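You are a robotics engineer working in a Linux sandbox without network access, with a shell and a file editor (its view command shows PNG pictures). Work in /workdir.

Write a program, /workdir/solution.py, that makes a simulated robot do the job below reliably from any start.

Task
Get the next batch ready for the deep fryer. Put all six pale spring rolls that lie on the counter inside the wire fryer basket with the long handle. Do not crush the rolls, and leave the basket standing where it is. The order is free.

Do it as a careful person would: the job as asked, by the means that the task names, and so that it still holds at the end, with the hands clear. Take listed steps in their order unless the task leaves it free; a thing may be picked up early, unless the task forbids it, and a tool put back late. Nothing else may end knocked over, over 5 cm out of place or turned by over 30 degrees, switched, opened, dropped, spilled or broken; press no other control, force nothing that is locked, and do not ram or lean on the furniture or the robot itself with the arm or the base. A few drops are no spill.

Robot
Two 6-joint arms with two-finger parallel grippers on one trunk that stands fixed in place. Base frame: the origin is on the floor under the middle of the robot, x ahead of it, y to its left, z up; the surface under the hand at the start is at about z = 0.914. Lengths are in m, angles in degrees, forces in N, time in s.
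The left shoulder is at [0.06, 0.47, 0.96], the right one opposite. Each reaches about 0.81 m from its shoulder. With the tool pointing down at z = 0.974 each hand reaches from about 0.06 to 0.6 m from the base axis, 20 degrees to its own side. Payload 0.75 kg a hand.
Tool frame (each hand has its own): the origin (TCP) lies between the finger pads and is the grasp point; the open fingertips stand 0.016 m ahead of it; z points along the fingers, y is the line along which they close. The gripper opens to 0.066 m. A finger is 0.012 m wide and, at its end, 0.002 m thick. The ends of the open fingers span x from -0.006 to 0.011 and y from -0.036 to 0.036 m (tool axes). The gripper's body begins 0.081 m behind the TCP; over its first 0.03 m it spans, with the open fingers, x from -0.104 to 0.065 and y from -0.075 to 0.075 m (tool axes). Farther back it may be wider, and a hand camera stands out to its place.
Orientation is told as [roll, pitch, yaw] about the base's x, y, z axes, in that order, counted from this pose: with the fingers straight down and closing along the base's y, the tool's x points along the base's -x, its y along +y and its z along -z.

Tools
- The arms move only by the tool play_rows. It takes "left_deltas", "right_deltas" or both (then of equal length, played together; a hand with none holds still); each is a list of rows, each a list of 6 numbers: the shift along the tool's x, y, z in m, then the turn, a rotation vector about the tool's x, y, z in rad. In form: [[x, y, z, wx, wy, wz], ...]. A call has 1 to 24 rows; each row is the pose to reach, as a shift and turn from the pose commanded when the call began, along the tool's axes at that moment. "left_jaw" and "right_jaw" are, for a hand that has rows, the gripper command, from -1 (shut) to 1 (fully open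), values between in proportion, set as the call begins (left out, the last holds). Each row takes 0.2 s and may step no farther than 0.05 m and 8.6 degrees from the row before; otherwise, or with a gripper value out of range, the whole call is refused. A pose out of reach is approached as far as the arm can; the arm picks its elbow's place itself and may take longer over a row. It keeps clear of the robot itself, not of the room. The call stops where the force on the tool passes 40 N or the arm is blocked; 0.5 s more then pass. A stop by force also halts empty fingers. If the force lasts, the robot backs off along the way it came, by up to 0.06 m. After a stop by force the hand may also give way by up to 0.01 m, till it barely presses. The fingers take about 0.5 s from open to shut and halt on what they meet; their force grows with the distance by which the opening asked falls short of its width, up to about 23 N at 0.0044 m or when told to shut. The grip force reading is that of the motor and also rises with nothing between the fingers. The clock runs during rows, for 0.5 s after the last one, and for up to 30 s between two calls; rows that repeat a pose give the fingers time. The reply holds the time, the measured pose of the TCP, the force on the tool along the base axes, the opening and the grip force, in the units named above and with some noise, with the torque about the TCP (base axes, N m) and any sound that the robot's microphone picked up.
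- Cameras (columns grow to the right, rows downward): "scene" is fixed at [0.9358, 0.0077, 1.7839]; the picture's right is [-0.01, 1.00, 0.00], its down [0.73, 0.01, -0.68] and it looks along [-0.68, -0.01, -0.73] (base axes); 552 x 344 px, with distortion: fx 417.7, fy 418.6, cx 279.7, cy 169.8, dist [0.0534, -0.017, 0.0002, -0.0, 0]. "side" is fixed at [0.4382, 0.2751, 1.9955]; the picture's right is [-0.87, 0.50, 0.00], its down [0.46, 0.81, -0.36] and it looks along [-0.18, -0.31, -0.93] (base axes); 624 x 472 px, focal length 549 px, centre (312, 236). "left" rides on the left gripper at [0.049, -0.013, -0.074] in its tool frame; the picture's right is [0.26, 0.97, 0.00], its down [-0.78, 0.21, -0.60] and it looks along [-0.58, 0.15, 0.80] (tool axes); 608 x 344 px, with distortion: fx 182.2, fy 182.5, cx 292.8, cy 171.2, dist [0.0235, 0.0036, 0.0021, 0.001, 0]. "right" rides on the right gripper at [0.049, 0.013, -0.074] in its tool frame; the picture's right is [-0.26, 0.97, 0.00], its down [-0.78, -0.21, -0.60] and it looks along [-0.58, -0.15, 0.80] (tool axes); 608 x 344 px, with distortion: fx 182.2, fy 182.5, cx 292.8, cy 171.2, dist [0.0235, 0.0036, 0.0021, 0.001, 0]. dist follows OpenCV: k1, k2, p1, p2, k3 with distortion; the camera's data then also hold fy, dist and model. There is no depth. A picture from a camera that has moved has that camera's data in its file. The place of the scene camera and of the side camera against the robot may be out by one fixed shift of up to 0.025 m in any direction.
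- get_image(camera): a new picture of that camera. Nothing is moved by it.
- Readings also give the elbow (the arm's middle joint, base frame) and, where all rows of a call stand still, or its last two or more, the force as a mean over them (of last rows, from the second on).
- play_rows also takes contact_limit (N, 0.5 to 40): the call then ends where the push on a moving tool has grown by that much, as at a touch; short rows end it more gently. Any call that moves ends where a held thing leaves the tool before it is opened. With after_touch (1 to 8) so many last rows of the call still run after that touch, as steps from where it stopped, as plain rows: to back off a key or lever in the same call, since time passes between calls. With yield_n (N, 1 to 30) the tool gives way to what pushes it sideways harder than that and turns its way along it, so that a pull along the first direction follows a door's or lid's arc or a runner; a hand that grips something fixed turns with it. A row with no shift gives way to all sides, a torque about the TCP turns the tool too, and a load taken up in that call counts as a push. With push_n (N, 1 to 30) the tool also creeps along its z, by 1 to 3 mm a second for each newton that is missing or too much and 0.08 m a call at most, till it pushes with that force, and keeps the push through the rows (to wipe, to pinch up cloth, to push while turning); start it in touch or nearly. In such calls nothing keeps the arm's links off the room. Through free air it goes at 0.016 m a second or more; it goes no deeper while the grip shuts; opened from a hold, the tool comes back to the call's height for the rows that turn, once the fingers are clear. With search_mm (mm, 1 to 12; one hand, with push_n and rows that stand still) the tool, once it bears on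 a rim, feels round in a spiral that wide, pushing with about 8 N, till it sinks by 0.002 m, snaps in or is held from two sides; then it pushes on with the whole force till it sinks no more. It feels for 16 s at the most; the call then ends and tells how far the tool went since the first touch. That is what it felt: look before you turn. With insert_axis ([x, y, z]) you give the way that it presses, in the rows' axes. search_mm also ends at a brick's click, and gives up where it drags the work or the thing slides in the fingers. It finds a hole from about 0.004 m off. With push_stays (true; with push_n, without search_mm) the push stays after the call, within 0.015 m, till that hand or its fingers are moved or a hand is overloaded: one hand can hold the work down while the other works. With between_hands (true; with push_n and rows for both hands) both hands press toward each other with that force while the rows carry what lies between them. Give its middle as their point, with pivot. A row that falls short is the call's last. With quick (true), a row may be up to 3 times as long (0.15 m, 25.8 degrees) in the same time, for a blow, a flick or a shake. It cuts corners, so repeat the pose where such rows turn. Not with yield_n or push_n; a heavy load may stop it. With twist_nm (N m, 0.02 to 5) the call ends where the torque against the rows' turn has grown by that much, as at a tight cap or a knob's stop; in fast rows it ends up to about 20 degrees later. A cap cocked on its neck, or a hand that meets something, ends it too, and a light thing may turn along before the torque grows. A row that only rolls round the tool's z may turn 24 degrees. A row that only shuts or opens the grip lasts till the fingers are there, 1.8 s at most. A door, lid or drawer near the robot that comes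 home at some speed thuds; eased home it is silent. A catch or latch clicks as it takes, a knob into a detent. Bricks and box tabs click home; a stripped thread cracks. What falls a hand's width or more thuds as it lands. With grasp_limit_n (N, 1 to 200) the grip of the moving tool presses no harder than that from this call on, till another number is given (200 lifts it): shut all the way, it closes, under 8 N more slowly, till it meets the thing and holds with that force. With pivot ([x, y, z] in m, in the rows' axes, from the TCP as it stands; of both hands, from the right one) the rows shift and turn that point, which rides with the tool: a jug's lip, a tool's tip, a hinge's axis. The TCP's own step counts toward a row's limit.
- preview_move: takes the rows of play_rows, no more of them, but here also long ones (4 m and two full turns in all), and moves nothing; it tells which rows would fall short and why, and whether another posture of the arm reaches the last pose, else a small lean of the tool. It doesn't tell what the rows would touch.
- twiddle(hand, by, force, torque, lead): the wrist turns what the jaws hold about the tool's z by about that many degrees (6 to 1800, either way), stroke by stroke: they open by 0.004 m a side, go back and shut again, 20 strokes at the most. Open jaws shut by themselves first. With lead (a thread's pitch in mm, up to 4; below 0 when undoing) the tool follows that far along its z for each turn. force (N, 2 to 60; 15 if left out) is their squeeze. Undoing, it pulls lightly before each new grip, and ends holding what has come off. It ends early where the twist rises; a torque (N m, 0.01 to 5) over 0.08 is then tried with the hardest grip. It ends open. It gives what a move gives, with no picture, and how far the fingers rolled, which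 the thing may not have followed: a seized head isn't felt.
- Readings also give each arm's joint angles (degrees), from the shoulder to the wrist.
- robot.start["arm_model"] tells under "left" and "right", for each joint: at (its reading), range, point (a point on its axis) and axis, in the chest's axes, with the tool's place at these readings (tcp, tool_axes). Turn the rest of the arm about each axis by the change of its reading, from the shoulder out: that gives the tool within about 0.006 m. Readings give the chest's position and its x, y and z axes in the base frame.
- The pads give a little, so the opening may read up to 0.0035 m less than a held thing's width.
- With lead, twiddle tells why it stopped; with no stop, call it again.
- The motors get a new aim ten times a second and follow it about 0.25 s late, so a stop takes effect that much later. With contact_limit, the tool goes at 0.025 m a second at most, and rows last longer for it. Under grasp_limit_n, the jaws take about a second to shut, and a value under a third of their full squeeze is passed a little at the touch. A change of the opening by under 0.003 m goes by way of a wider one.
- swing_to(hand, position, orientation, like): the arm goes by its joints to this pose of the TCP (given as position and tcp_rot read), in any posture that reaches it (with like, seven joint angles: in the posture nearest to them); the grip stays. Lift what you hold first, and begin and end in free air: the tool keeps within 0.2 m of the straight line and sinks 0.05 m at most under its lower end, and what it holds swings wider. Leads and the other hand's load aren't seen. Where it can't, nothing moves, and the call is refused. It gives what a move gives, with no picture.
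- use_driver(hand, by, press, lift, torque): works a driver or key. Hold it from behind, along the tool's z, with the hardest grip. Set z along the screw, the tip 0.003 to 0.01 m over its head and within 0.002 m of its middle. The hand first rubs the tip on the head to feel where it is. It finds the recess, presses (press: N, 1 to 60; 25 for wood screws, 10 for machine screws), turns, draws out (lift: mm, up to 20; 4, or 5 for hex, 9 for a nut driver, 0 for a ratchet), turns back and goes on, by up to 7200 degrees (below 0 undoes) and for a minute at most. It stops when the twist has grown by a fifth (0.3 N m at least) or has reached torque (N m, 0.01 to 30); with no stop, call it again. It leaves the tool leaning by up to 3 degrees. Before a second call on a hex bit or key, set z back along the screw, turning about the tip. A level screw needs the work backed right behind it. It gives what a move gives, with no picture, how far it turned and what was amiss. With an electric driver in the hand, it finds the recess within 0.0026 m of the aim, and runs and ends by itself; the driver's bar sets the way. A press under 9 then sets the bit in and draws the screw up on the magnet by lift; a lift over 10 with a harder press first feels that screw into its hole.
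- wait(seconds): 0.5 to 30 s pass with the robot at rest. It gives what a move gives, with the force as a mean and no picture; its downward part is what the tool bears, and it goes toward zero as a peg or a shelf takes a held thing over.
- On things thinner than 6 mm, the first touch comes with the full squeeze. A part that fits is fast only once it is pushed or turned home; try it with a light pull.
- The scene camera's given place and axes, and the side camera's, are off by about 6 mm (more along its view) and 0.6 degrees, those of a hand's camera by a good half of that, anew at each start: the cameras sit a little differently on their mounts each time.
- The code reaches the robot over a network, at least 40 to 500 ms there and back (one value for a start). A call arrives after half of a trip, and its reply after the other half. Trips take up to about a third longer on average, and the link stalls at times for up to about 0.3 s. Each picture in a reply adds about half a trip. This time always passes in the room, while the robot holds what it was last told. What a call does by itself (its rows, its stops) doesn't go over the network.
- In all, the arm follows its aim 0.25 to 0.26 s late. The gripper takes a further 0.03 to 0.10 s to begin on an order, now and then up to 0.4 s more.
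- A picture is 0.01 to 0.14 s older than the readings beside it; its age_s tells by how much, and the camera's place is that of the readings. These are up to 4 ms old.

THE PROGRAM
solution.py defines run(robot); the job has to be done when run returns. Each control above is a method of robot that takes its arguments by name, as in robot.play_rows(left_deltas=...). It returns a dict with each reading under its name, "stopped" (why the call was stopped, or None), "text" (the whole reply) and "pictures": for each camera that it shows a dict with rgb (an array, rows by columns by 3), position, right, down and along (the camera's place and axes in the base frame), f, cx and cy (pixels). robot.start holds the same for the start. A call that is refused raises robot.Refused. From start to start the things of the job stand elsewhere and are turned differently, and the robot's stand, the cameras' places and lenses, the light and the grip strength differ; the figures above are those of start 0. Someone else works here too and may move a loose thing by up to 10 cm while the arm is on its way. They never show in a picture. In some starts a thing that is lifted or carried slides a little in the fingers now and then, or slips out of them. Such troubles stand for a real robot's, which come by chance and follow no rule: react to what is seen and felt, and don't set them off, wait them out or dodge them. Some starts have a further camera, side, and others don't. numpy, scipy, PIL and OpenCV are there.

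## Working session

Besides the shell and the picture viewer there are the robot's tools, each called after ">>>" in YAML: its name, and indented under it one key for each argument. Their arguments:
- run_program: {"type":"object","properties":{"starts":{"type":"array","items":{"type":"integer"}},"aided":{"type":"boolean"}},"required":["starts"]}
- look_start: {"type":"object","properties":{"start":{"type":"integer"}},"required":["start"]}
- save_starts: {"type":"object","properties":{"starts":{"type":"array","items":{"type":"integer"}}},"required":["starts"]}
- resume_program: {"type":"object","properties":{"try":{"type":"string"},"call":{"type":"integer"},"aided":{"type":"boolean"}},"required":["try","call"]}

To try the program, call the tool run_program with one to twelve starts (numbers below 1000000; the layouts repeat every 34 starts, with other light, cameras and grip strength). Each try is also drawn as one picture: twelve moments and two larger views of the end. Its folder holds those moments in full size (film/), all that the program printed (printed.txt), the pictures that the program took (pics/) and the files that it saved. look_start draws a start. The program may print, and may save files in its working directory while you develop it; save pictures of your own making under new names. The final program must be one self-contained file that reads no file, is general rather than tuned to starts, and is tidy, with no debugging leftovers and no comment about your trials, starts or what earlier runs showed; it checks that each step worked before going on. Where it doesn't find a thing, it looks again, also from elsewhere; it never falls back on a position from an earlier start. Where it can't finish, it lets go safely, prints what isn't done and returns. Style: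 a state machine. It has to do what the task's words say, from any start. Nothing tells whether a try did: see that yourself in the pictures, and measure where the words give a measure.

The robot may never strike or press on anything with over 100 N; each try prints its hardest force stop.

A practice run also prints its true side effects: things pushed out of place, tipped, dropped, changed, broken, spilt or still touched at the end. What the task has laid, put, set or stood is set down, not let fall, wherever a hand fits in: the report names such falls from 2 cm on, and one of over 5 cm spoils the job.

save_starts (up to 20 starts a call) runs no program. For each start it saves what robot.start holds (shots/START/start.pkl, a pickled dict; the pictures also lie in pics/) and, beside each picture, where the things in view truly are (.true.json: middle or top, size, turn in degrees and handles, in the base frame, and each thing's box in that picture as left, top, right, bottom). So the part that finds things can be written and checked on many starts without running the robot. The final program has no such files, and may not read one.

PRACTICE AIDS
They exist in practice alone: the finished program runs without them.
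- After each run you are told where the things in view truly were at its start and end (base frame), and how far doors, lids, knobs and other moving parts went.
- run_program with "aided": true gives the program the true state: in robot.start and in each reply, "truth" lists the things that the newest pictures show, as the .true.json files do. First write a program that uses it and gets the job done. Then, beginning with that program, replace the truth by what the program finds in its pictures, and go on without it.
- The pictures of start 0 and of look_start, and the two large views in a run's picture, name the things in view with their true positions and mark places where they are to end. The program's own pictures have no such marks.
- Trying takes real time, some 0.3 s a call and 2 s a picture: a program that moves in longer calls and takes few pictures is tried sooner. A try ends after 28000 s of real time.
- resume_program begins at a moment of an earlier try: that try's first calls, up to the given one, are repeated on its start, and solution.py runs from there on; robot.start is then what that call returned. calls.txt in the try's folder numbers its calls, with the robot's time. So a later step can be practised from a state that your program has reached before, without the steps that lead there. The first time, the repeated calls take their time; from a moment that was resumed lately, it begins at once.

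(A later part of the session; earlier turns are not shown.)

```bash
cd /workdir && cat dev/plan.py
```

```text
from vision import *

UPPER_ARM, FOREARM, HAND = 0.3059, 0.300, 0.1997
SHOULDER = {"left": np.array([0.06, 0.47, 0.96]), "right": np.array([0.06, -0.47, 0.96])}
MAX_REACH = 0.592
PINCH, TIP_END = np.array([0.002, 0.0, 0.008]), np.array([0.002, 0.0, 0.016])
TIP_HEIGHT = 0.003
UP = np.array([0.0, 0.0, 1.0])
FULL_OPENING, RELEASE_OPENING = 0.066, 0.042
STAND_OFF = 0.075
REST_H = FLOOR_H + ROLL_HEIGHT / 2
SPINE = np.linspace(-0.04, 0.04, 9)


def joints_of(side, position, frame):
    """Joint angles (degrees) for tool poses, and how far the wrist is from the shoulder."""
    wrist = position - HAND * frame[..., 2] - SHOULDER[side]
    reach = np.linalg.norm(wrist, axis=-1)
    swing = np.arctan2(wrist[..., 1], wrist[..., 0])
    lean = np.arccos(wrist[..., 2] / reach)
    upper = lean - np.arccos(np.clip((UPPER_ARM**2 + reach**2 - FOREARM**2) / (2 * UPPER_ARM * reach), -1, 1))
    fore = lean + np.arccos(np.clip((FOREARM**2 + reach**2 - UPPER_ARM**2) / (2 * FOREARM * reach), -1, 1))
    rest = np.swapaxes(Rotation.from_euler("ZY", np.stack([swing, fore], -1)).as_matrix(), -1, -2) @ frame
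    angles = [swing, upper, fore - upper, np.arctan2(rest[..., 1, 2], rest[..., 0, 2]),
              np.arccos(np.clip(rest[..., 2, 2], -1, 1)), np.arctan2(rest[..., 2, 1], -rest[..., 2, 0])]
    return np.degrees(np.stack(angles, -1)), reach


def pose_of(side, joints):
    """Tool position and axes for joint angles."""
    q = np.radians(joints)
    upper = Rotation.from_euler("ZY", q[..., :2]).as_matrix()
    fore = Rotation.from_euler("ZY", np.stack([q[..., 0], q[..., 1] + q[..., 2]], -1)).as_matrix()
    frame = fore @ Rotation.from_euler("ZYZ", q[..., 3:]).as_matrix()
    return SHOULDER[side] + UPPER_ARM * upper[..., 2] + FOREARM * fore[..., 2] + HAND * frame[..., 2], frame


class Kinematics:
    """Turns an arm's joint readings into the pose that its tool truly has, and back."""

    # Joint zeros (degrees), shift at the rest pose (m), shift (m) and turn (rad) of the hand camera.
    SPREAD = np.array([0.9] * 3 + [2.5] * 3 + [0.003] * 3 + [0.003] * 3 + [0.006] * 3)

    def __init__(self, side, rest, errors=np.zeros(15)):
        self.side, self.rest, self.errors = side, rest, errors
        self.shift = errors[6:9] + pose_of(side, rest)[0] - pose_of(side, rest + errors[:6])[0]

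    def pose(self, joints):
        position, frame = pose_of(self.side, joints + self.errors[:6])
        return position + self.shift, frame

    def joints(self, position, frame):
        joints, reach = joints_of(self.side, position - self.shift, frame)
        return joints - self.errors[:6], reach

    def strain(self, position, frame):
        """Zero for poses that the arm takes with ease, and growing beyond them."""
        q, reach = self.joints(position, frame)
        angles = (over(np.abs(q[..., 3]), 75) + over(q[..., 4], 118) + over(-q[..., 4], -22)
                  + over(np.abs(q[..., 5]), 155) + over(q[..., 1], 76))
        return over(reach, MAX_REACH) + over(-reach, -0.25) + 0.001 * angles


def hand_points(side, opening):
    """Points that outline the gripper, in the tool frame; the first four are the fingertips' corners."""
    fingers = [[0.002 + k * half_x, sign * (opening / 2 + thick), z]
               for z, half_x, thick in ((0.016, 0.006, 0.003), (0.002, 0.011, 0.009), (-0.012, 0.016, 0.015),
                                        (-0.026, 0.021, 0.021), (-0.04, 0.026, 0.027), (-0.055, 0.03, 0.028))
               for sign in (-1, 1) for k in (-1, 1)]
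    rail = [[x, y, z] for x in (-0.028, 0.028) for y in np.linspace(-0.075, 0.075, 9) for z in (-0.072, -0.095)]
    rail += [[0, y, z] for y in (-0.075, 0.075) for z in (-0.072, -0.095)]
    lens = [0.053, -0.013 if side == "left" else 0.013, -0.08] + 0.012 * np.vstack([np.eye(3), -np.eye(3)])
    block = [[x, y, z] for x, z in ((-0.1, -0.093), (-0.08, -0.102), (-0.06, -0.11), (-0.109, -0.114))
             for y in (-0.023, 0.023)]
    wrist = [[x, y, z] for x in (-0.03, 0.028) for y in (-0.028, 0.028) for z in (-0.112, -0.13, -0.15, -0.175, -0.2)]
    return np.vstack([fingers, rail, lens, block, wrist])


def carry(points, position, frame):
    """Tool-frame points in the base frame, for one or many poses."""
    return points @ np.swapaxes(frame, -1, -2) + position[..., None, :]


def grip_frame(heading, slope, twist, pitch):
    """Tool axes, and the roll's direction, for a roll that points along heading and dips by slope.

    The tool is turned about the roll by twist and leans along it by pitch (all in degrees).
    """
    heading, slope, twist, pitch = np.broadcast_arrays(heading, slope, twist, pitch)
    roll = Rotation.from_euler("ZYX", np.stack([heading, slope, twist], -1), degrees=True).as_matrix()
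    lean = Rotation.from_rotvec(pitch[..., None] * [0, -1, 0], degrees=True).as_matrix()
    return roll @ lean * [-1, 1, -1], roll[..., 0]


class Pile:
    """What lies in the basket, as maps of its top and of the height at which a further roll would bear on it."""

    STEP = 0.003

    def __init__(self, basket, rolls):
        self.basket = basket
        cells = basket.world(plane(np.arange(-50, 51) * self.STEP, np.arange(-50, 51) * self.STEP, 0))
        self.surface = np.full(cells.shape[:2], COUNTER_Z + FLOOR_H)
        self.bearing = np.full(cells.shape[:2], COUNTER_Z + REST_H)
        for roll in rolls:
            share = over(1 - (roll.distance(cells) / ROLL_WIDTH) ** 2, 0)
            self.bearing = np.maximum(self.bearing, (share > 0) * (roll.centre[2] + ROLL_HEIGHT * np.sqrt(share)))
            self.surface = np.maximum(self.surface, roll.top(cells))

    def read(self, chart, points):
        index = np.clip(np.round(self.basket.local(points)[..., :2] / self.STEP).astype(int) + 50, 0, 100)
        return chart[index[..., 0], index[..., 1]]

    def rest_height(self, centre, along):
        """The lowest height that a roll let go here may settle at."""
        level = along * [1, 1, 0] / np.linalg.norm(along[..., :2], axis=-1, keepdims=True)
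        aside = np.cross(UP, level)[..., None, :] * np.linspace(-0.024, 0.024, 7)[:, None]
        spine = (centre[..., None, :] + aside)[..., None, :] + level[..., None, None, :] * SPINE[:, None]
        heights = self.read(self.bearing, spine)
        walled = (np.abs(self.basket.local(spine[..., 4, :])[..., :2]) > HALF - 0.014).any(-1)
        walled[..., 3] = False
        return ((heights[..., :4].max(-1) + heights[..., 5:].max(-1)) / 2 + walled).min(-1)


def minimise(cost, low, high, rng, seeds=None):
    """Search a box for the lowest cost: many random trials, of which the best are improved."""
    low, high = np.array(low, float), np.array(high, float)
    trials = rng.uniform(low, high, (5000, len(low)))
    if seeds is not None:
        trials[:len(seeds)] = np.clip(seeds, low, high)
    costs = cost(trials)
    for rounds, keep in ((np.geomspace(0.1, 0.025, 12), 32), (np.geomspace(0.04, 0.003, 30), 6)):
        order = np.argsort(costs)[:keep]
        trials, costs = trials[order], costs[order]
        for size in rounds:
            steps = rng.normal(size=(keep, 640 // keep, len(low))) * rng.uniform(0.2, 1.3, (keep, 640 // keep, 1))
            near = np.clip(trials[:, None] + steps * size * (high - low), low, high)
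            near[:, 0] = trials
            values = cost(near.reshape(-1, len(low))).reshape(keep, -1)
            trials, costs = near[np.arange(keep), values.argmin(1)], values.min(1)
    return trials[costs.argmin()], costs.min()


class GraspPlanner:
    """Ways to take one roll from the counter: [end, twist, opening, shift aside, pitch, offset along the roll]."""

    PITCHES, OFFSETS = np.arange(-35, 51, 5.0), np.linspace(-0.027, 0.027, 7)
    STANCES = [(0.062, 0), (0.05, 0.004), (0.05, -0.004), (0.04, 0)]

    def __init__(self, model, roll, basket, crowding):
        self.model, self.roll, self.basket, self.crowding = model, roll, basket, crowding

    def pose(self, x):
        end, twist, opening, shift, pitch, offset = np.moveaxis(x, -1, 0)
        frame, along = grip_frame(self.roll.heading + 180 * end, 0, twist, pitch)
        position = self.roll.centre - offset[..., None] * along - frame @ PINCH + frame[..., 1] * shift[..., None]
        lowest = position[..., 2] + frame[..., 2, :] @ TIP_END - 0.007 * np.abs(frame[..., 2, 0])
        lowest -= (opening / 2 + 0.002) * np.abs(frame[..., 2, 1])
        wanted = COUNTER_Z + TIP_HEIGHT * ramp(np.abs(twist), 28, 8)
        return position + frame[..., 2] * ((wanted - lowest) / frame[..., 2, 2])[..., None], frame

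    def judge(self, x):
        """Cost of each way, and its clearance from the basket."""
        position, frame = self.pose(x)
        twist, opening, _, pitch, offset = x[:, 1:].T
        shut, spread = hand_points(self.model.side, 0), hand_points(self.model.side, 1)
        points = carry(shut + (spread - shut) * opening[:, None, None], position, frame)
        back = -frame[..., 2]
        gap = np.min([self.basket.gap(points + back[:, None] * d).min(1) for d in (0, 0.035, STAND_OFF)], 0)
        strain = self.model.strain(position, frame) + self.model.strain(position + back * STAND_OFF, frame)
        depth = TIP_END[2] - ((self.roll.centre - position) * frame[..., 2]).sum(1) + offset * np.sin(np.radians(pitch))
        cost = 20 * strain + 0.5 * over(-gap, -0.014) + 6 * over(-gap, -0.007)
        cost += 3 * over(COUNTER_Z + 0.02 - points[:, 24:, 2].min(1), 0) + 3 * over(-depth, -0.007)
        cost += 1.5 * self.crowding(points[:, :4]).max(1) + 0.4 * self.crowding(points[:, 4:8]).max(1)
        cost += 0.004 * (twist / 20) ** 2 + 0.002 * (pitch / 40) ** 2 + 0.003 * (offset / 0.028) ** 2
        return cost + 0.15 * (FULL_OPENING - opening), gap

    def best(self, holds):
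        """For each hold [pitch, offset]: the best way, its cost and its clearance."""
        ways = np.array([[[end, twist, *stance, *hold] for hold in holds]
                         for end in (0, 1) for twist in range(-32, 33, 4) for stance in self.STANCES])
        cost, gap = np.hstack([self.judge(part) for part in ways.reshape(8, -1, 6)]).reshape(2, -1, len(holds))
        best, column = cost.argmin(0), np.arange(len(holds))
        return ways[best, column], cost[best, column], gap[best, column]

    def cost_of_holds(self):
        """The cost of the best way for any hold, as a function."""
        table = self.best([(pitch, offset) for pitch in self.PITCHES for offset in self.OFFSETS])[1]
        return RegularGridInterpolator((self.PITCHES, self.OFFSETS), table.reshape(len(self.PITCHES), -1))


class SetDownPlanner:
    """Ways to lay a held roll in the basket: [u, v, heading, slope, twist, lift, pitch, offset]."""

    LOW, HIGH = [-0.095, -0.07, -200, -55, -50, 0.003], [0.095, 0.07, 200, 40, 50, 0.04]

    def __init__(self, model, basket, contents, pinch=PINCH):
        self.model, self.basket, self.pile, self.pinch = model, basket, Pile(basket, contents), pinch
        self.points = hand_points(model.side, RELEASE_OPENING)

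    def pose(self, x):
        u, v, heading, slope, twist, lift, pitch, offset = x.T
        frame, along = grip_frame(heading + self.basket.heading, slope, twist, pitch)
        centre = self.basket.world(np.stack([u, v, 0 * u], -1))
        spine = centre[:, None] + along[:, None] * SPINE[:, None] * 1.15
        centre[:, 2] += (self.pile.read(self.pile.bearing, spine) - spine[..., 2]).max(1) + lift
        return centre - offset[:, None] * along - frame @ self.pinch, frame, centre, along

    def judge(self, x):
        """Cost of each way, its clearance from the basket, how far the roll's middle sinks, the arm's strain."""
        position, frame, centre, along = self.pose(x)
        points = carry(self.points, position, frame)
        gap = self.basket.gap(points).min(1)
        for rise in (0.03, 0.06):
            gap = np.minimum(gap, self.basket.gap(self.raised(points, position, rise)).min(1))
        strain = self.model.strain(position, frame)
        lying = along @ self.basket.axes
        ends = (np.abs(x[:, :2]) + np.abs(lying[:, :2]) * 0.045 + 0.016 - HALF).max(1)
        rest = self.pile.rest_height(centre, along)
        fall = centre[:, 2] - rest
        pinched = over(self.pile.read(self.pile.surface, points[:, :8]) + 0.003 - points[:, :8, 2], 0).max(1)
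        cost = 20 * strain + 0.8 * over(-gap, -0.018) + 4 * over(-gap, -0.011) + 20 * over(-gap, -0.006)
        cost += 0.6 * over(ends, -0.016) + 5 * over(ends, -0.009) + 3 * pinched
        cost += 0.8 * over(fall, 0.005) + 1.5 * over(fall, 0.013) + 0.4 * x[:, 5] + 0.003 * (x[:, 3] / 20) ** 2
        cost += 0.35 * (rest - COUNTER_Z - REST_H) + 1.5 * over(rest, COUNTER_Z + REST_H + 0.026)
        cost += 0.1 * (0.095 - x[:, 0]) + 0.012 * np.abs(lying[:, 0])
        return cost, gap, fall, strain

    def raised(self, points, position, rise):
        """The points after the arm has risen at the shoulder."""
        out = position - SHOULDER[self.model.side]
        axis = np.cross(out, UP)
        swing = Rotation.from_rotvec(axis * rise / np.square(axis).sum(-1, keepdims=True)).as_matrix()
        return (points - SHOULDER[self.model.side]) @ np.swapaxes(swing, -1, -2) + SHOULDER[self.model.side]

    def search(self, holds_low, holds_high, hold_cost, rng, seeds=None):
        return minimise(lambda x: self.judge(x)[0] + hold_cost(x[:, 6:]),
                        self.LOW + list(holds_low), self.HIGH + list(holds_high), rng, seeds)
```

```bash
cd /workdir && cat dev/arm.py
```

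```text
from plan import *
from scipy.optimize import least_squares

TIP_CORNERS = np.array([[0.008, -0.0342, 0.016], [0.008, 0.0342, 0.016]])
RAISE = np.array([0, -1.0, 0, 0, 0, 0])


class Stopped(Exception):
    """A move ended before its last row."""


class Arm:
    """One arm with its camera. It moves along joint paths and makes up for the lag of its soft joints."""

    # How much more the joints read than they are told (degrees), after growing and after shrinking.
    LAG = np.array([[-0.1, 0.0, -0.3, -0.15, 0.0, -0.2], [0.2, 1.6, 0.6, 0.15, 0.35, 0.2]])

    def __init__(self, robot, side):
        self.robot, self.side = robot, side
        self.read(robot.start)
        self.home, self.lag, self.aim = self.joints, self.LAG.copy(), None
        self.model = Kinematics(side, self.home)
        self.first_view = View(robot.start["pictures"][side])
        position, frame = pose_of(side, self.joints)
        self.lens_at, self.lens_axes = (self.first_view.position - position) @ frame, self.first_view.axes @ frame
        self.brightest, self.load = self.first_view.shade, np.zeros((0, 3))

    def read(self, reply):
        self.reply, self.width = reply, reply[self.side + "_width"]
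        frame = turn("xyz", reply[self.side + "_tcp_rot"]) * [-1, 1, -1]
        self.joints = joints_of(self.side, np.array(reply[self.side + "_position"]), frame)[0]

    def settle(self):
        """Command the pose that the arm is in, so that later rows have a known pose to start from."""
        side, reply = self.side, self.reply
        self.aim = self.joints
        self.read(self.robot.swing_to(hand=side, position=reply[side + "_position"],
                                      orientation=reply[side + "_tcp_rot"], like=reply[side + "_joint angles"]))

    def play(self, aims, **options):
        """Command these joint angles one after the other."""
        for first in range(0, len(aims), 24):
            here, axes = pose_of(self.side, self.aim)
            position, frame = pose_of(self.side, aims[first:first + 24])
            rows = np.hstack([(position - here) @ axes, Rotation.from_matrix(axes.T @ frame).as_rotvec()])
            self.read(self.robot.play_rows(**{self.side + "_deltas": rows.tolist()}, **options))
            if self.reply["stopped"]:
                self.aim = None
                raise Stopped(self.reply["stopped"])
            self.aim = aims[first:first + 24][-1]

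    def follow(self, path, step=0.04, learn=True):
        """Move so that the joints read these angles in turn, with rows of at most this step."""
        if self.aim is None:
            self.settle()
        path, start = np.vstack([self.joints, path]), self.joints
        aims, lag = [self.aim], self.joints - self.aim
        for a, b in zip(path, path[1:]):
            lag = np.where(b - a > 0.06, self.lag[0], np.where(b - a < -0.06, self.lag[1], lag))
            aims += [*np.linspace(aims[-1], a - lag, 4), *np.linspace(a - lag, b - lag, 30)]
        aims = np.array(aims)
        position, frame = pose_of(self.side, aims)
        turned = Rotation.from_matrix(frame[:-1].swapaxes(1, 2) @ frame[1:]).magnitude()
        steps = np.max([np.linalg.norm(np.diff(position, axis=0), axis=1), 0.31 * turned,
                        0.005 * np.abs(np.diff(aims, axis=0)).max(1)], 0)
        marks = np.r_[0, np.cumsum(steps + 1e-9)]
        wanted = np.linspace(0, marks[-1], int(marks[-1] / step) + 2)[1:]
        self.play(np.column_stack([np.interp([*wanted, marks[-1]], marks, column) for column in aims.T]))
        if learn:
            lag, moved = self.joints - self.aim, self.joints - (path[-2] if len(path) > 2 else start)
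            self.lag[0] = np.where(moved > 0.3, lag, np.minimum(self.lag[0], lag))
            self.lag[1] = np.where(moved < -0.3, lag, np.maximum(self.lag[1], lag))
            self.lag = np.clip(self.lag, self.LAG - 1, self.LAG + 1)

    def jaw(self, opening, **options):
        if self.aim is None:
            self.settle()
        self.play(np.tile(self.aim, (2, 1)), **{self.side + "_jaw": 2 * opening / FULL_OPENING - 1}, **options)

    def nudge(self, rise):
        """Shift the aim up or down at the shoulder alone; returns the upward force on the tool."""
        lever = np.linalg.norm((self.pose()[0] - SHOULDER[self.side])[:2])
        self.play(np.tile(self.aim + np.degrees(rise / lever) * RAISE, (3, 1)))
        return self.reply[self.side + "_mean force"][2]

    def pose(self):
        return self.model.pose(self.joints)

    def straight(self, position, frame, step=0.02, learn=True):
        """Move the tool along a straight line to a pose that is turned little from its present one."""
        here = self.pose()[0]
        line = np.linspace(here, position, int(np.linalg.norm(position - here) / 0.025) + 2)
        path = self.model.joints(line, np.tile(frame, (len(line), 1, 1)))[0]
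        self.follow((path + np.linspace(self.joints - path[0], np.zeros(6), len(line)))[1:], step, learn)

    def headroom(self, joints, basket):
        """By how many degrees the shoulder must rise from these joint angles for the hand to be clear of everything."""
        rises = np.arange(0, 45, 1.0)
        outline = np.vstack([hand_points(self.side, self.width), self.load])
        points = carry(outline, *self.model.pose((joints[:, None] + rises[:, None] * RAISE).reshape(-1, 6)))
        blocked = (basket.gap(points) < 0.03) | (points[..., 2] < COUNTER_Z + 0.06)
        blocked |= basket.inside(points) & (points[..., 2] < COUNTER_Z + RIM_H + 0.03)
        return (blocked.any(1).reshape(len(joints), -1) * (rises + 1)).max(1)

    def travel(self, goal, basket):
        """Go to these joint angles over everything that stands on the counter."""
        line = np.linspace(self.joints, goal, 25)
        index = np.arange(len(line))
        rise = (self.headroom(line, basket) - 1.5 * np.abs(index - index[:, None])).max(1)
        self.follow(np.vstack([line + rise[:, None] * RAISE, goal]))

    def camera(self, joints, model):
        """Place and axes that the hand camera truly has at these joint readings."""
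        position, frame = model.pose(joints)
        mount = self.lens_axes @ Rotation.from_rotvec(model.errors[12:]).as_matrix()
        return position + frame @ (self.lens_at + model.errors[9:12]), mount @ frame.swapaxes(-1, -2)

    def lens_pixels(self, points, model):
        """Where points of the tool frame show in the hand camera."""
        mount = self.lens_axes @ Rotation.from_rotvec(model.errors[12:]).as_matrix()
        return self.first_view.pixels((points - self.lens_at - model.errors[9:12]) @ mount.T)

    def look(self):
        view = View(self.robot.get_image(camera=self.side)["pictures"][self.side])
        frame = view.axes.T @ self.lens_axes
        view.joints = joints_of(self.side, view.position - frame @ self.lens_at, frame)[0]
        view.position, view.axes = self.camera(view.joints, self.model)
        return view

    def fingers(self):
        """A mask of the fingers in the hand camera."""
        mask = np.zeros_like(self.brightest)
        outer = hand_points(self.side, self.width)[:24]
        for sign in (-1, 1):
            finger = outer[outer[:, 1] * sign > 0]
            finger = np.vstack([finger, finger * [1, 0, 1] + [0, sign * self.width / 2, 0]])
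            cv2.fillConvexPoly(mask, cv2.convexHull(self.lens_pixels(finger, self.model).astype(np.int32)), 1)
        mask[280:] = 1
        return cv2.dilate(mask, np.ones((11, 11)))

    def tip_corners(self):
        """Pixels of the open fingertips' corners: the fingers alone stay dark in all pictures."""
        nominal = Kinematics(self.side, self.home)
        dark = cv2.morphologyEx((self.brightest < -0.7).astype(np.uint8), cv2.MORPH_OPEN, np.ones((3, 3)))
        pixels, corners = np.argwhere(dark)[:, ::-1], []
        for near, beyond in zip(*(self.lens_pixels(TIP_CORNERS * k, nominal) for k in (1, [1.1, 0.99, 1.02]))):
            around = np.vstack([pixels[np.linalg.norm(pixels - near, axis=1) < 26], near + 30 * (near - beyond)])
            height = around @ (beyond - near) / np.linalg.norm(beyond - near)
            corners.append(around[height > height.max() - 1.5].mean(0))
        return np.array(corners)

    def viewpoints(self, targets, basket, rng):
        """Joint angles, clear of everything, from which the hand camera sees most of these points from close by."""
        middle = targets.mean(0)
        bearing = np.degrees(np.arctan2(*(middle - SHOULDER[self.side])[1::-1]))
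        joints = rng.uniform([bearing - 22, -10, 28, -45, 35, -115], [bearing + 22, 55, 105, 45, 115, 115], (12000, 6))
        position, frame = self.model.pose(joints)
        lowest = carry(hand_points(self.side, FULL_OPENING), position, frame)[..., 2].min(1)
        joints = joints[(lowest > COUNTER_Z + GRIP_H + 0.045) & (lowest < COUNTER_Z + 0.28) & (frame[:, 2, 2] < -0.65)]
        position, axes = self.camera(joints, self.model)
        pixels = self.first_view.pixels((targets - position[:, None]) @ axes.swapaxes(1, 2))
        merit = sample(1 - self.fingers(), pixels).mean(1)
        merit -= 3 * over(np.linalg.norm(position - middle, axis=1), 0.3)
        merit -= 2 * over(np.linalg.norm((position - middle)[:, :2], axis=1), 0.16)
        return joints[np.argsort(-merit)[:60]]


def calibrate(arms, sightings, guess):
    """Fit the arms' errors and the basket's place to the sightings; returns the basket and each sighting's misfit."""
    corners = [arm.tip_corners() for arm in arms]

    def unpack(x):
        models = [Kinematics(arm.side, arm.home, errors * Kinematics.SPREAD)
                  for arm, errors in zip(arms, x[3:].reshape(len(arms), -1))]
        return models, Basket(*guess.origin[:2] + 0.03 * x[:2], guess.heading + 4 * x[2])

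    def misfits(models, basket):
        return [sighting.misfit(basket, *arm.camera(sighting.view.joints, models[arms.index(arm)]))
                for arm, sighting in sightings]

    def residuals(x):
        models, basket = unpack(x)
        tips = [(arm.lens_pixels(TIP_CORNERS, model) - seen).ravel() * 2 for arm, model, seen in zip(arms, models, corners)]
        pixels = np.concatenate(misfits(models, basket) + tips) / 1.5
        return np.r_[pixels / (1 + pixels**2 / 4) ** 0.25, x]

    models, basket = unpack(least_squares(residuals, np.zeros(3 + 15 * len(arms)), max_nfev=25).x)
    for arm, model in zip(arms, models):
        arm.model = model
    return basket, [np.abs(misfit).mean() for misfit in misfits(models, basket)]
```

```bash
cd /workdir && cat dev/main.py; cat dev/debug.py; cat dev/build.py; cat dev/show.py
```

```text
from arm import *
from enum import Enum, auto

ROLL_COUNT = 6
GRIP_FORCE = 6.0
HELD_WIDTHS = (0.016, 0.034)
MAX_GRASPS, MAX_STOPS = 24, 12
COUNTER_PLACES = plane(np.arange(0.15, 0.85, 0.006), np.arange(-0.65, 0.65, 0.006), ROLL_Z).reshape(-1, 3)


class State(Enum):
    FIND_BASKET = auto()
    CALIBRATE = auto()
    CHOOSE = auto()
    SEARCH = auto()
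    APPROACH = auto()
    GRASP = auto()
    CARRY = auto()
    SET_DOWN = auto()
    RECOVER = auto()
    FINISH = auto()
    DONE = auto()


class Job:
    """The state machine: each state is the method of its name, and returns the next state."""

    def __init__(self, robot):
        self.robot, self.rng = robot, np.random.default_rng(0)
        self.arms = [Arm(robot, side) for side in SHOULDER]
        self.cameras = {name: None for name in robot.start["pictures"] if name not in SHOULDER}
        self.clutter, self.waiting, self.laid, self.false_rolls = Clutter(), [], [], []
        self.basket = self.arm = self.roll = self.hold = self.way = None
        self.grasps = self.stops = self.searches = 0

    def run(self):
        state = State.FIND_BASKET
        while state is not State.DONE:
            try:
                state = getattr(self, state.name.lower())()
            except (Stopped, self.robot.Refused) as reason:
                print(f"{state.name}: {reason}")
                self.stops += 1
                state = State.RECOVER if self.stops < MAX_STOPS else State.DONE

    # Seeing

    def fixed_views(self):
        views = {}
        for name, pose in self.cameras.items():
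            views[name] = View(self.robot.get_image(camera=name)["pictures"][name])
            if pose:
                views[name].position, views[name].axes = pose
        return views

    def note(self, view, fingers=0):
        """Bring the list of waiting rolls and the map of clutter up to date with a view."""
        hidden = np.maximum(view.basket_outline(self.basket), fingers)
        signs = view.signs(view.basket_outline(self.basket))
        ray = view.position - COUNTER_PLACES
        places = COUNTER_PLACES[(np.linalg.norm(ray[:, :2], axis=1) < 1.8 * ray[:, 2]) & (ray @ view.axes[2] < 0)]
        found = [roll for roll in find_rolls(view, signs, places, ROLL_Z, self.rng) if roll.score > 0.55]
        for old in self.waiting:
            missing = roll_fit(view, signs, np.array([[*old.centre[:2], old.heading]]), ROLL_Z)[0][0] < -0.6
            if not missing and all(old.distance(roll.centre) > 0.022 for roll in found):
                found.append(old)
        self.waiting = found
        return hidden

    def use(self, arm):
        """Make this the working arm; the other waits at its home."""
        if self.arm not in (None, arm):
            self.arm.travel(self.arm.home, self.basket)
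        self.arm = arm

    # States

    def find_basket(self):
        sightings = [search_basket(view, self.rng) for view in self.fixed_views().values()]
        sightings = [sighting for sighting in sightings if sighting.share > 0.38]
        if not sightings:
            return State.FINISH
        best = max(sightings, key=lambda sighting: sighting.found)
        places = [s.basket.origin[:2] for s in sightings if np.linalg.norm(s.basket.origin - best.basket.origin) < 0.07]
        self.basket = Basket(*np.mean(places, 0), best.basket.heading)
        return State.CALIBRATE

    def calibrate(self):
        sightings, guess = [], self.basket
        for arm in sorted(self.arms, key=self.distance):
            self.use(arm)
            frame = self.basket.world(WIRE_ENDS[WIRE_KIND < 3].mean(1))
            choices, visited = arm.viewpoints(frame, self.basket, self.rng), [arm.home * [1, 1, 1, 1, 1, 0] + [0, 0, 0, 0, 0, 0]]
            for attempt in range(9):
                taken = sum(owner is arm for owner, _ in sightings)
                if taken >= 5:
                    break
                novelty = np.linalg.norm((choices[:, None] - visited) / [12, 20, 30, 35, 30, 90], axis=2).min(1)
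                visited.append(choices[novelty.argmax()])
                arm.travel(visited[-1], self.basket)
                view = arm.look()
                arm.brightest = np.maximum(arm.brightest, view.shade)
                doubt = (3, 0.015) if taken < 2 else (1.5, 0.008)
                sighting = Sighting(view, self.basket, arm.pose()[0], *doubt, self.rng, 5)
                if sighting.share > 0.45:
                    sightings.append((arm, sighting))
                    self.basket, misfits = calibrate(self.arms, sightings, guess)
                    if max(misfits) > 2.5 and taken >= 2:
                        del sightings[int(np.argmax(misfits))]
                        self.basket, misfits = calibrate(self.arms, sightings, guess)
        for name, view in self.fixed_views().items():
            sighting = Sighting(view, self.basket, self.basket.origin, 0.6, 0.015, self.rng, 5)
            back = self.basket.axes @ sighting.axes.T
            self.cameras[name] = (back @ (view.position - sighting.origin) + self.basket.origin, view.axes @ back.T)
        for arm, sighting in sightings:
            sighting.view.position, sighting.view.axes = arm.camera(sighting.view.joints, arm.model)
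            self.clutter.add(sighting.view, self.note(sighting.view, arm.fingers()))
        return State.CHOOSE

    def distance(self, arm):
        return np.linalg.norm((self.basket.origin - SHOULDER[arm.side])[:2])

    def grasp_planner(self, arm, roll):
        others = [other for other in self.waiting if other.distance(roll.centre) > 0.015]
        return GraspPlanner(arm.model, roll, self.basket, self.clutter.crowding(others))

    def choose(self):
        for view in self.fixed_views().values():
            self.note(view)
        rolls = [roll for roll in self.waiting if all(false.distance(roll.centre) > 0.015 for false in self.false_rolls)]
        rolls = sorted(rolls, key=lambda roll: -roll.score)[:max(ROLL_COUNT - len(self.laid), 0)]
        if not rolls or self.grasps >= MAX_GRASPS:
            return State.FINISH

        def arm_for(roll):
            return self.arms[int(self.basket.local(roll.centre)[1] < 0)]

        self.roll = max(rolls, key=lambda roll: (self.distance(arm_for(roll)),
                                                 self.basket.gap(roll.centre + SPINE[:, None] * roll.along).min()))
        self.use(arm_for(self.roll))
        grasps = self.grasp_planner(self.arm, self.roll)
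        planner = SetDownPlanner(self.arm.model, self.basket, self.laid)
        self.place, _ = planner.search([-35, -0.027], [50, 0.027], grasps.cost_of_holds(), self.rng)
        self.hold = self.place[6:].copy()
        self.grasps += 1
        return State.APPROACH

    def sight_roll(self):
        """Look at the chosen roll with the hand camera; False if it is not where it was."""
        view = self.arm.look()
        self.clutter.add(view, self.note(view, self.arm.fingers()))
        near = [roll for roll in self.waiting if roll is not self.roll and self.roll.distance(roll.centre) < 0.022]
        if near:
            heading = self.roll.heading + (near[0].heading - self.roll.heading + 90) % 180 - 90
            self.roll = Roll(near[0].centre, heading, near[0].score)
        return bool(near)

    def approach(self):
        arm = self.arm
        for attempt in range(4):
            planner = self.grasp_planner(arm, self.roll)
            self.way = planner.best([self.hold])[0][0]
            position, frame = planner.pose(self.way)
            stand_off = position - STAND_OFF * frame[:, 2]
            here, axes = arm.pose()
            if attempt and np.linalg.norm(stand_off - here) < 0.025 and np.trace(axes.T @ frame) > 2.95:
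                return State.GRASP
            arm.travel(arm.model.joints(stand_off, frame)[0], self.basket)
            if not self.sight_roll():
                if self.roll in self.waiting:
                    self.false_rolls.append(self.roll)
                return State.CHOOSE
        return State.CHOOSE

    def grasp(self):
        arm = self.arm
        position, frame = self.grasp_planner(arm, self.roll).pose(self.way)
        if self.way[2] < 0.06:
            arm.jaw(self.way[2])
        arm.straight(position - 0.055 * frame[:, 2], frame)
        arm.straight(position - 0.03 * frame[:, 2], frame)
        arm.look()
        arm.straight(position - 0.012 * frame[:, 2], frame, 0.012)
        arm.straight(position, frame, 0.008, learn=False)
        arm.jaw(0, grasp_limit_n=GRIP_FORCE)
        start = arm.pose()[0]
        for _ in range(8):
            if arm.width < HELD_WIDTHS[1] or arm.pose()[0][2] > start[2] + 0.005:
                break
            arm.nudge(0.003)
        here, axes = arm.pose()
        held = HELD_WIDTHS[0] < arm.width < HELD_WIDTHS[1]
        if not held:
            arm.jaw(self.way[2])
        arm.straight(here - 0.06 * frame[:, 2], frame)
        if not held:
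            arm.jaw(FULL_OPENING)
            return State.CHOOSE
        self.waiting = [roll for roll in self.waiting if roll.distance(self.roll.centre) > 0.015]
        along = grip_frame(self.roll.heading + 180 * self.way[0], 0, 0, 0)[1] @ axes
        middle = (self.roll.centre - here) @ axes * [1, 0, 1]
        self.pinch, self.place[6:] = middle, (np.degrees(np.arctan2(along[2], -along[0])), 0)
        arm.load = middle + np.linspace(-0.05, 0.05, 5)[:, None] * along + [0, 0, 0.012]
        return State.CARRY

    def carry(self):
        arm = self.arm
        arm.look()
        planner = SetDownPlanner(arm.model, self.basket, self.laid, self.pinch)
        self.place, _ = planner.search(self.place[6:], self.place[6:], lambda holds: 0, self.rng, self.place[None])
        position, frame, centre, along = (a[0] for a in planner.pose(self.place[None]))
        self.goal = arm.model.joints(position, frame)[0]
        arm.travel(self.goal + arm.headroom(self.goal[None], self.basket)[0] * RAISE, self.basket)
        arm.look()
        if arm.width < HELD_WIDTHS[0]:
            return State.RECOVER
        self.lying = Roll(centre - UP * planner.judge(self.place[None])[2][0], self.place[2] + self.basket.heading)
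        return State.SET_DOWN

    def set_down(self):
        arm = self.arm
        hover = arm.joints
        for rise in (6.5, 3.8, 2.6):
            arm.follow([self.goal + min(rise, (self.goal - hover)[1]) * RAISE], 0.02)
        for _ in range(8):
            arm.nudge(-0.005)
        arm.look()
        arm.jaw(RELEASE_OPENING)
        arm.load = arm.load[:0]
        self.laid.append(self.lying)
        arm.follow([arm.joints + 3 * RAISE], 0.015, learn=False)
        arm.follow([hover], 0.03)
        arm.jaw(FULL_OPENING)
        arm.look()
        return State.CHOOSE

    def recover(self):
        arm = self.arm
        arm.follow([arm.joints + arm.headroom(arm.joints[None], self.basket)[0] * RAISE], 0.02)
        if len(arm.load) and arm.width > HELD_WIDTHS[0]:
            return State.CARRY
        arm.load = arm.load[:0]
        arm.jaw(FULL_OPENING)
        return State.CHOOSE

    def finish(self):
        self.use(None)
        print(f"{len(self.laid)} of {ROLL_COUNT} rolls were laid in the basket.")
        return State.DONE


def run(robot):
    Job(robot).run()

# ---- debugging aid, appended to development builds only
import pickle, time
np.set_printoptions(precision=1, suppress=True, linewidth=220)
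LOG = []
class Spy:
    def __init__(s, robot): s.r = robot; s.start = robot.start; s.Refused = robot.Refused; s.truth = robot.start.get('truth', []); s.n = 0; s.state = ''; s.clock = 0; s.job = None
    def __getattr__(s, name):
        def call(**kw):
            r = getattr(s.r, name)(**kw); s.n += 1; s.clock = r.get('clock', s.clock)
            if r.get('truth'): s.truth = r['truth']
            if name == 'get_image':
                j = s.job; c = kw['camera']; a = [a for a in j.arms if a.side == c]
                LOG.append(dict(n=s.n, state=s.state, cam=c, pic=r['pictures'][c], truth=r.get('truth'), basket=j.basket and (*j.basket.origin[:2], j.basket.heading),
                                errors=a[0].model.errors if a else None, width=a[0].width if a else None, fixed=j.cameras.get(c), hold=j.hold, laid=[(r.centre, r.heading) for r in j.laid]))
            return r
        return call
def wrap(cls, name, after):
    f = getattr(cls, name)
    def g(self, *a, **k):
        out = f(self, *a, **k); after(self, out, *a, **k); return out
    setattr(cls, name, g)
def true_rolls(spy): return [t for t in spy.truth if t['name'] == 'spring roll']
def versus(spy, roll):
    T = true_rolls(spy)
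    if not T: return ''
    t = min(T, key=lambda t: np.linalg.norm(t['centre'] - roll.centre)); d = (t['centre'] - roll.centre) * 1e3
    return 'true-mine along %.0f across %.0f z %.0f yaw %.0f tilt %s' % (d @ roll.along, d @ np.cross(UP, roll.along), d[2], (t['yaw'] - roll.heading + 90) % 180 - 90, t.get('tilt'))
def after_follow(arm, out, path, step=0.04, learn=True):
    if VERBOSE or not learn:
        e = (arm.pose()[0] - arm.model.pose(np.array(path)[-1])[0]) * 1e3
        print('      follow', arm.robot.n, 'err mm', e, 'dq', arm.joints - np.array(path)[-1], 'F %.0f' % np.linalg.norm(arm.reply[arm.side + '_contact_force']))
wrap(Arm, 'follow', after_follow)
wrap(Arm, 'jaw', lambda arm, out, o, **k: print('      jaw %.3f -> %.4f %.1f N' % (o, arm.width, arm.reply[arm.side + '_grasp_force'])))
def after_nudge(arm, out, rise):
    j = arm.robot.job; p, R = arm.pose()
    print('      nudge %.0f: z %.1f' % (rise * 1e3, (p[2] - (arm.model.pose(j.goal)[0][2] if rise < 0 else COUNTER_Z + 0.016)) * 1e3), 'lag', (arm.joints - arm.aim).round(2).tolist(), 'F', np.array(arm.reply[arm.side + '_mean force']), 'w %.4f' % arm.width)
wrap(Arm, 'nudge', after_nudge)
wrap(Job, 'sight_roll', lambda j, out: print('    sight', out, j.roll.centre * 1e3, '%.0f score %.2f' % (j.roll.heading, j.roll.score), versus(j.robot, j.roll)))
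_cal = calibrate
def calibrate(arms, sightings, guess):
    b, m = _cal(arms, sightings, guess)
    if VERBOSE: print('    cal', sightings[-1][0].side, '%.2f' % sightings[-1][1].share, b.origin[:2] * 1e3, '%.1f' % b.heading, np.array(m))
    calibrate.last = m
    return b, m
def report(j, name, out):
    spy = j.robot
    if name == 'calibrate':
        print('    basket', j.basket.origin[:2] * 1e3, '%.1f' % j.basket.heading, [(t['top'], t['yaw'] - 90) for t in spy.start.get('truth', []) if t['name'] == 'fryer basket' and 'top' in t][:1], 'misfit', np.array(calibrate.last))
        for a in j.arms: print('    ', a.side, a.model.errors * np.r_[[1] * 6, [1e3] * 6, [57.3] * 3])
    if name == 'choose':
        print('    waiting', ['%.0f,%.0f,%.0f(%.2f)' % (*r.centre[:2] * 1e3, r.heading, r.score) for r in j.waiting])
        if j.laid: print('    laid', [versus(spy, r)[10:] for r in j.laid])
        if j.roll and j.arm and len(j.laid) < 6:
            c = [a[0] for a in SetDownPlanner(j.arm.model, j.basket, j.laid).judge(j.place[None])]
            print('    plan', j.arm.side, j.roll.centre[:2] * 1e3, j.place * [1e3, 1e3, 1, 1, 1, 1e3, 1, 1e3], 'cost,gap,fall,strain', np.array(c) * 1e3)
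    if name == 'carry' and out is State.SET_DOWN:
        c = [a[0] for a in SetDownPlanner(j.arm.model, j.basket, j.laid, j.pinch).judge(j.place[None])]
        print('    place', j.place * [1e3, 1e3, 1, 1, 1, 1e3, 1, 1e3], 'pinch', j.pinch * 1e3, 'cost,gap,fall,strain', np.array(c) * 1e3)
    if name == 'approach' and j.way is not None: print('    way', j.way * [1, 1, 1e3, 1e3, 1, 1e3], np.array([a[0] for a in j.grasp_planner(j.arm, j.roll).judge(j.way[None])]) * 1e3)
def instrument(name):
    f = getattr(Job, name)
    def g(self):
        self.robot.state = name; self.robot.job = self; t = time.process_time()
        print('%s  (call %d, t=%.0f)' % (name.upper(), self.robot.n, self.robot.clock))
        out = f(self); report(self, name, out); return out
    setattr(Job, name, g)
for st in State:
    if hasattr(Job, st.name.lower()): instrument(st.name.lower())
def run(robot):
    try: Job(Spy(robot)).run()
    finally: pickle.dump(dict(log=LOG, start=robot.start), open('log.pkl', 'wb'))
import sys,re
parts=[open('/workdir/dev/%s.py'%n).read() for n in ('vision','plan','arm','main')]
imports=set(); body=[]
for p in parts:
    lines=p.split('\n'); keep=[]
    for l in lines:
        if re.match(r'(from|import) ',l):
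            if not l.endswith('*'): imports.add(l)
        else: keep.append(l)
    body.append('\n'.join(keep).strip('\n'))
std=sorted(l for l in imports if 'enum' in l); rest=sorted((l for l in imports if l not in std),key=lambda l:(l.startswith('from'),l))
import os
doc=open('/workdir/dev/doc.txt').read() if os.path.exists('/workdir/dev/doc.txt') else ''
s=doc+'\n'.join(std)+'\n\n'+'\n'.join(rest)+'\n\n'+'\n\n\n'.join(body)+'\n'
if 'debug' in sys.argv: s+='\nVERBOSE=%s\n'%('v' in sys.argv)+open('/workdir/dev/debug.py').read()
for a in sys.argv[1:]:
    if a.endswith('.py'): s+='\n'+open(a).read()
open('/workdir/solution.py','w').write(s); compile(s,'solution.py','exec'); print(len(s.split('\n')),'lines')
import sys; sys.path.insert(0,'dev')
from lib import *
L=pickle.load(open(sys.argv[1]+'/log.pkl','rb'))['log']
cols=int(sys.argv[2]); sel=sys.argv[3:]
ims=[]
for e in L:
    if str(e['n']) in sel or (e['state'] in sel and e['cam'] in ('left','right')) or e['state']+':'+e['cam'] in sel:
        im=e['pic']['rgb'][:,:,::-1].copy(); cv2.putText(im,'%d %s %s'%(e['n'],e['state'],e['cam']),(5,im.shape[0]-8),0,.55,(0,255,255)); ims.append(im)
cv2.imwrite('dev/c.png',tile(ims[:12],cols))
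```

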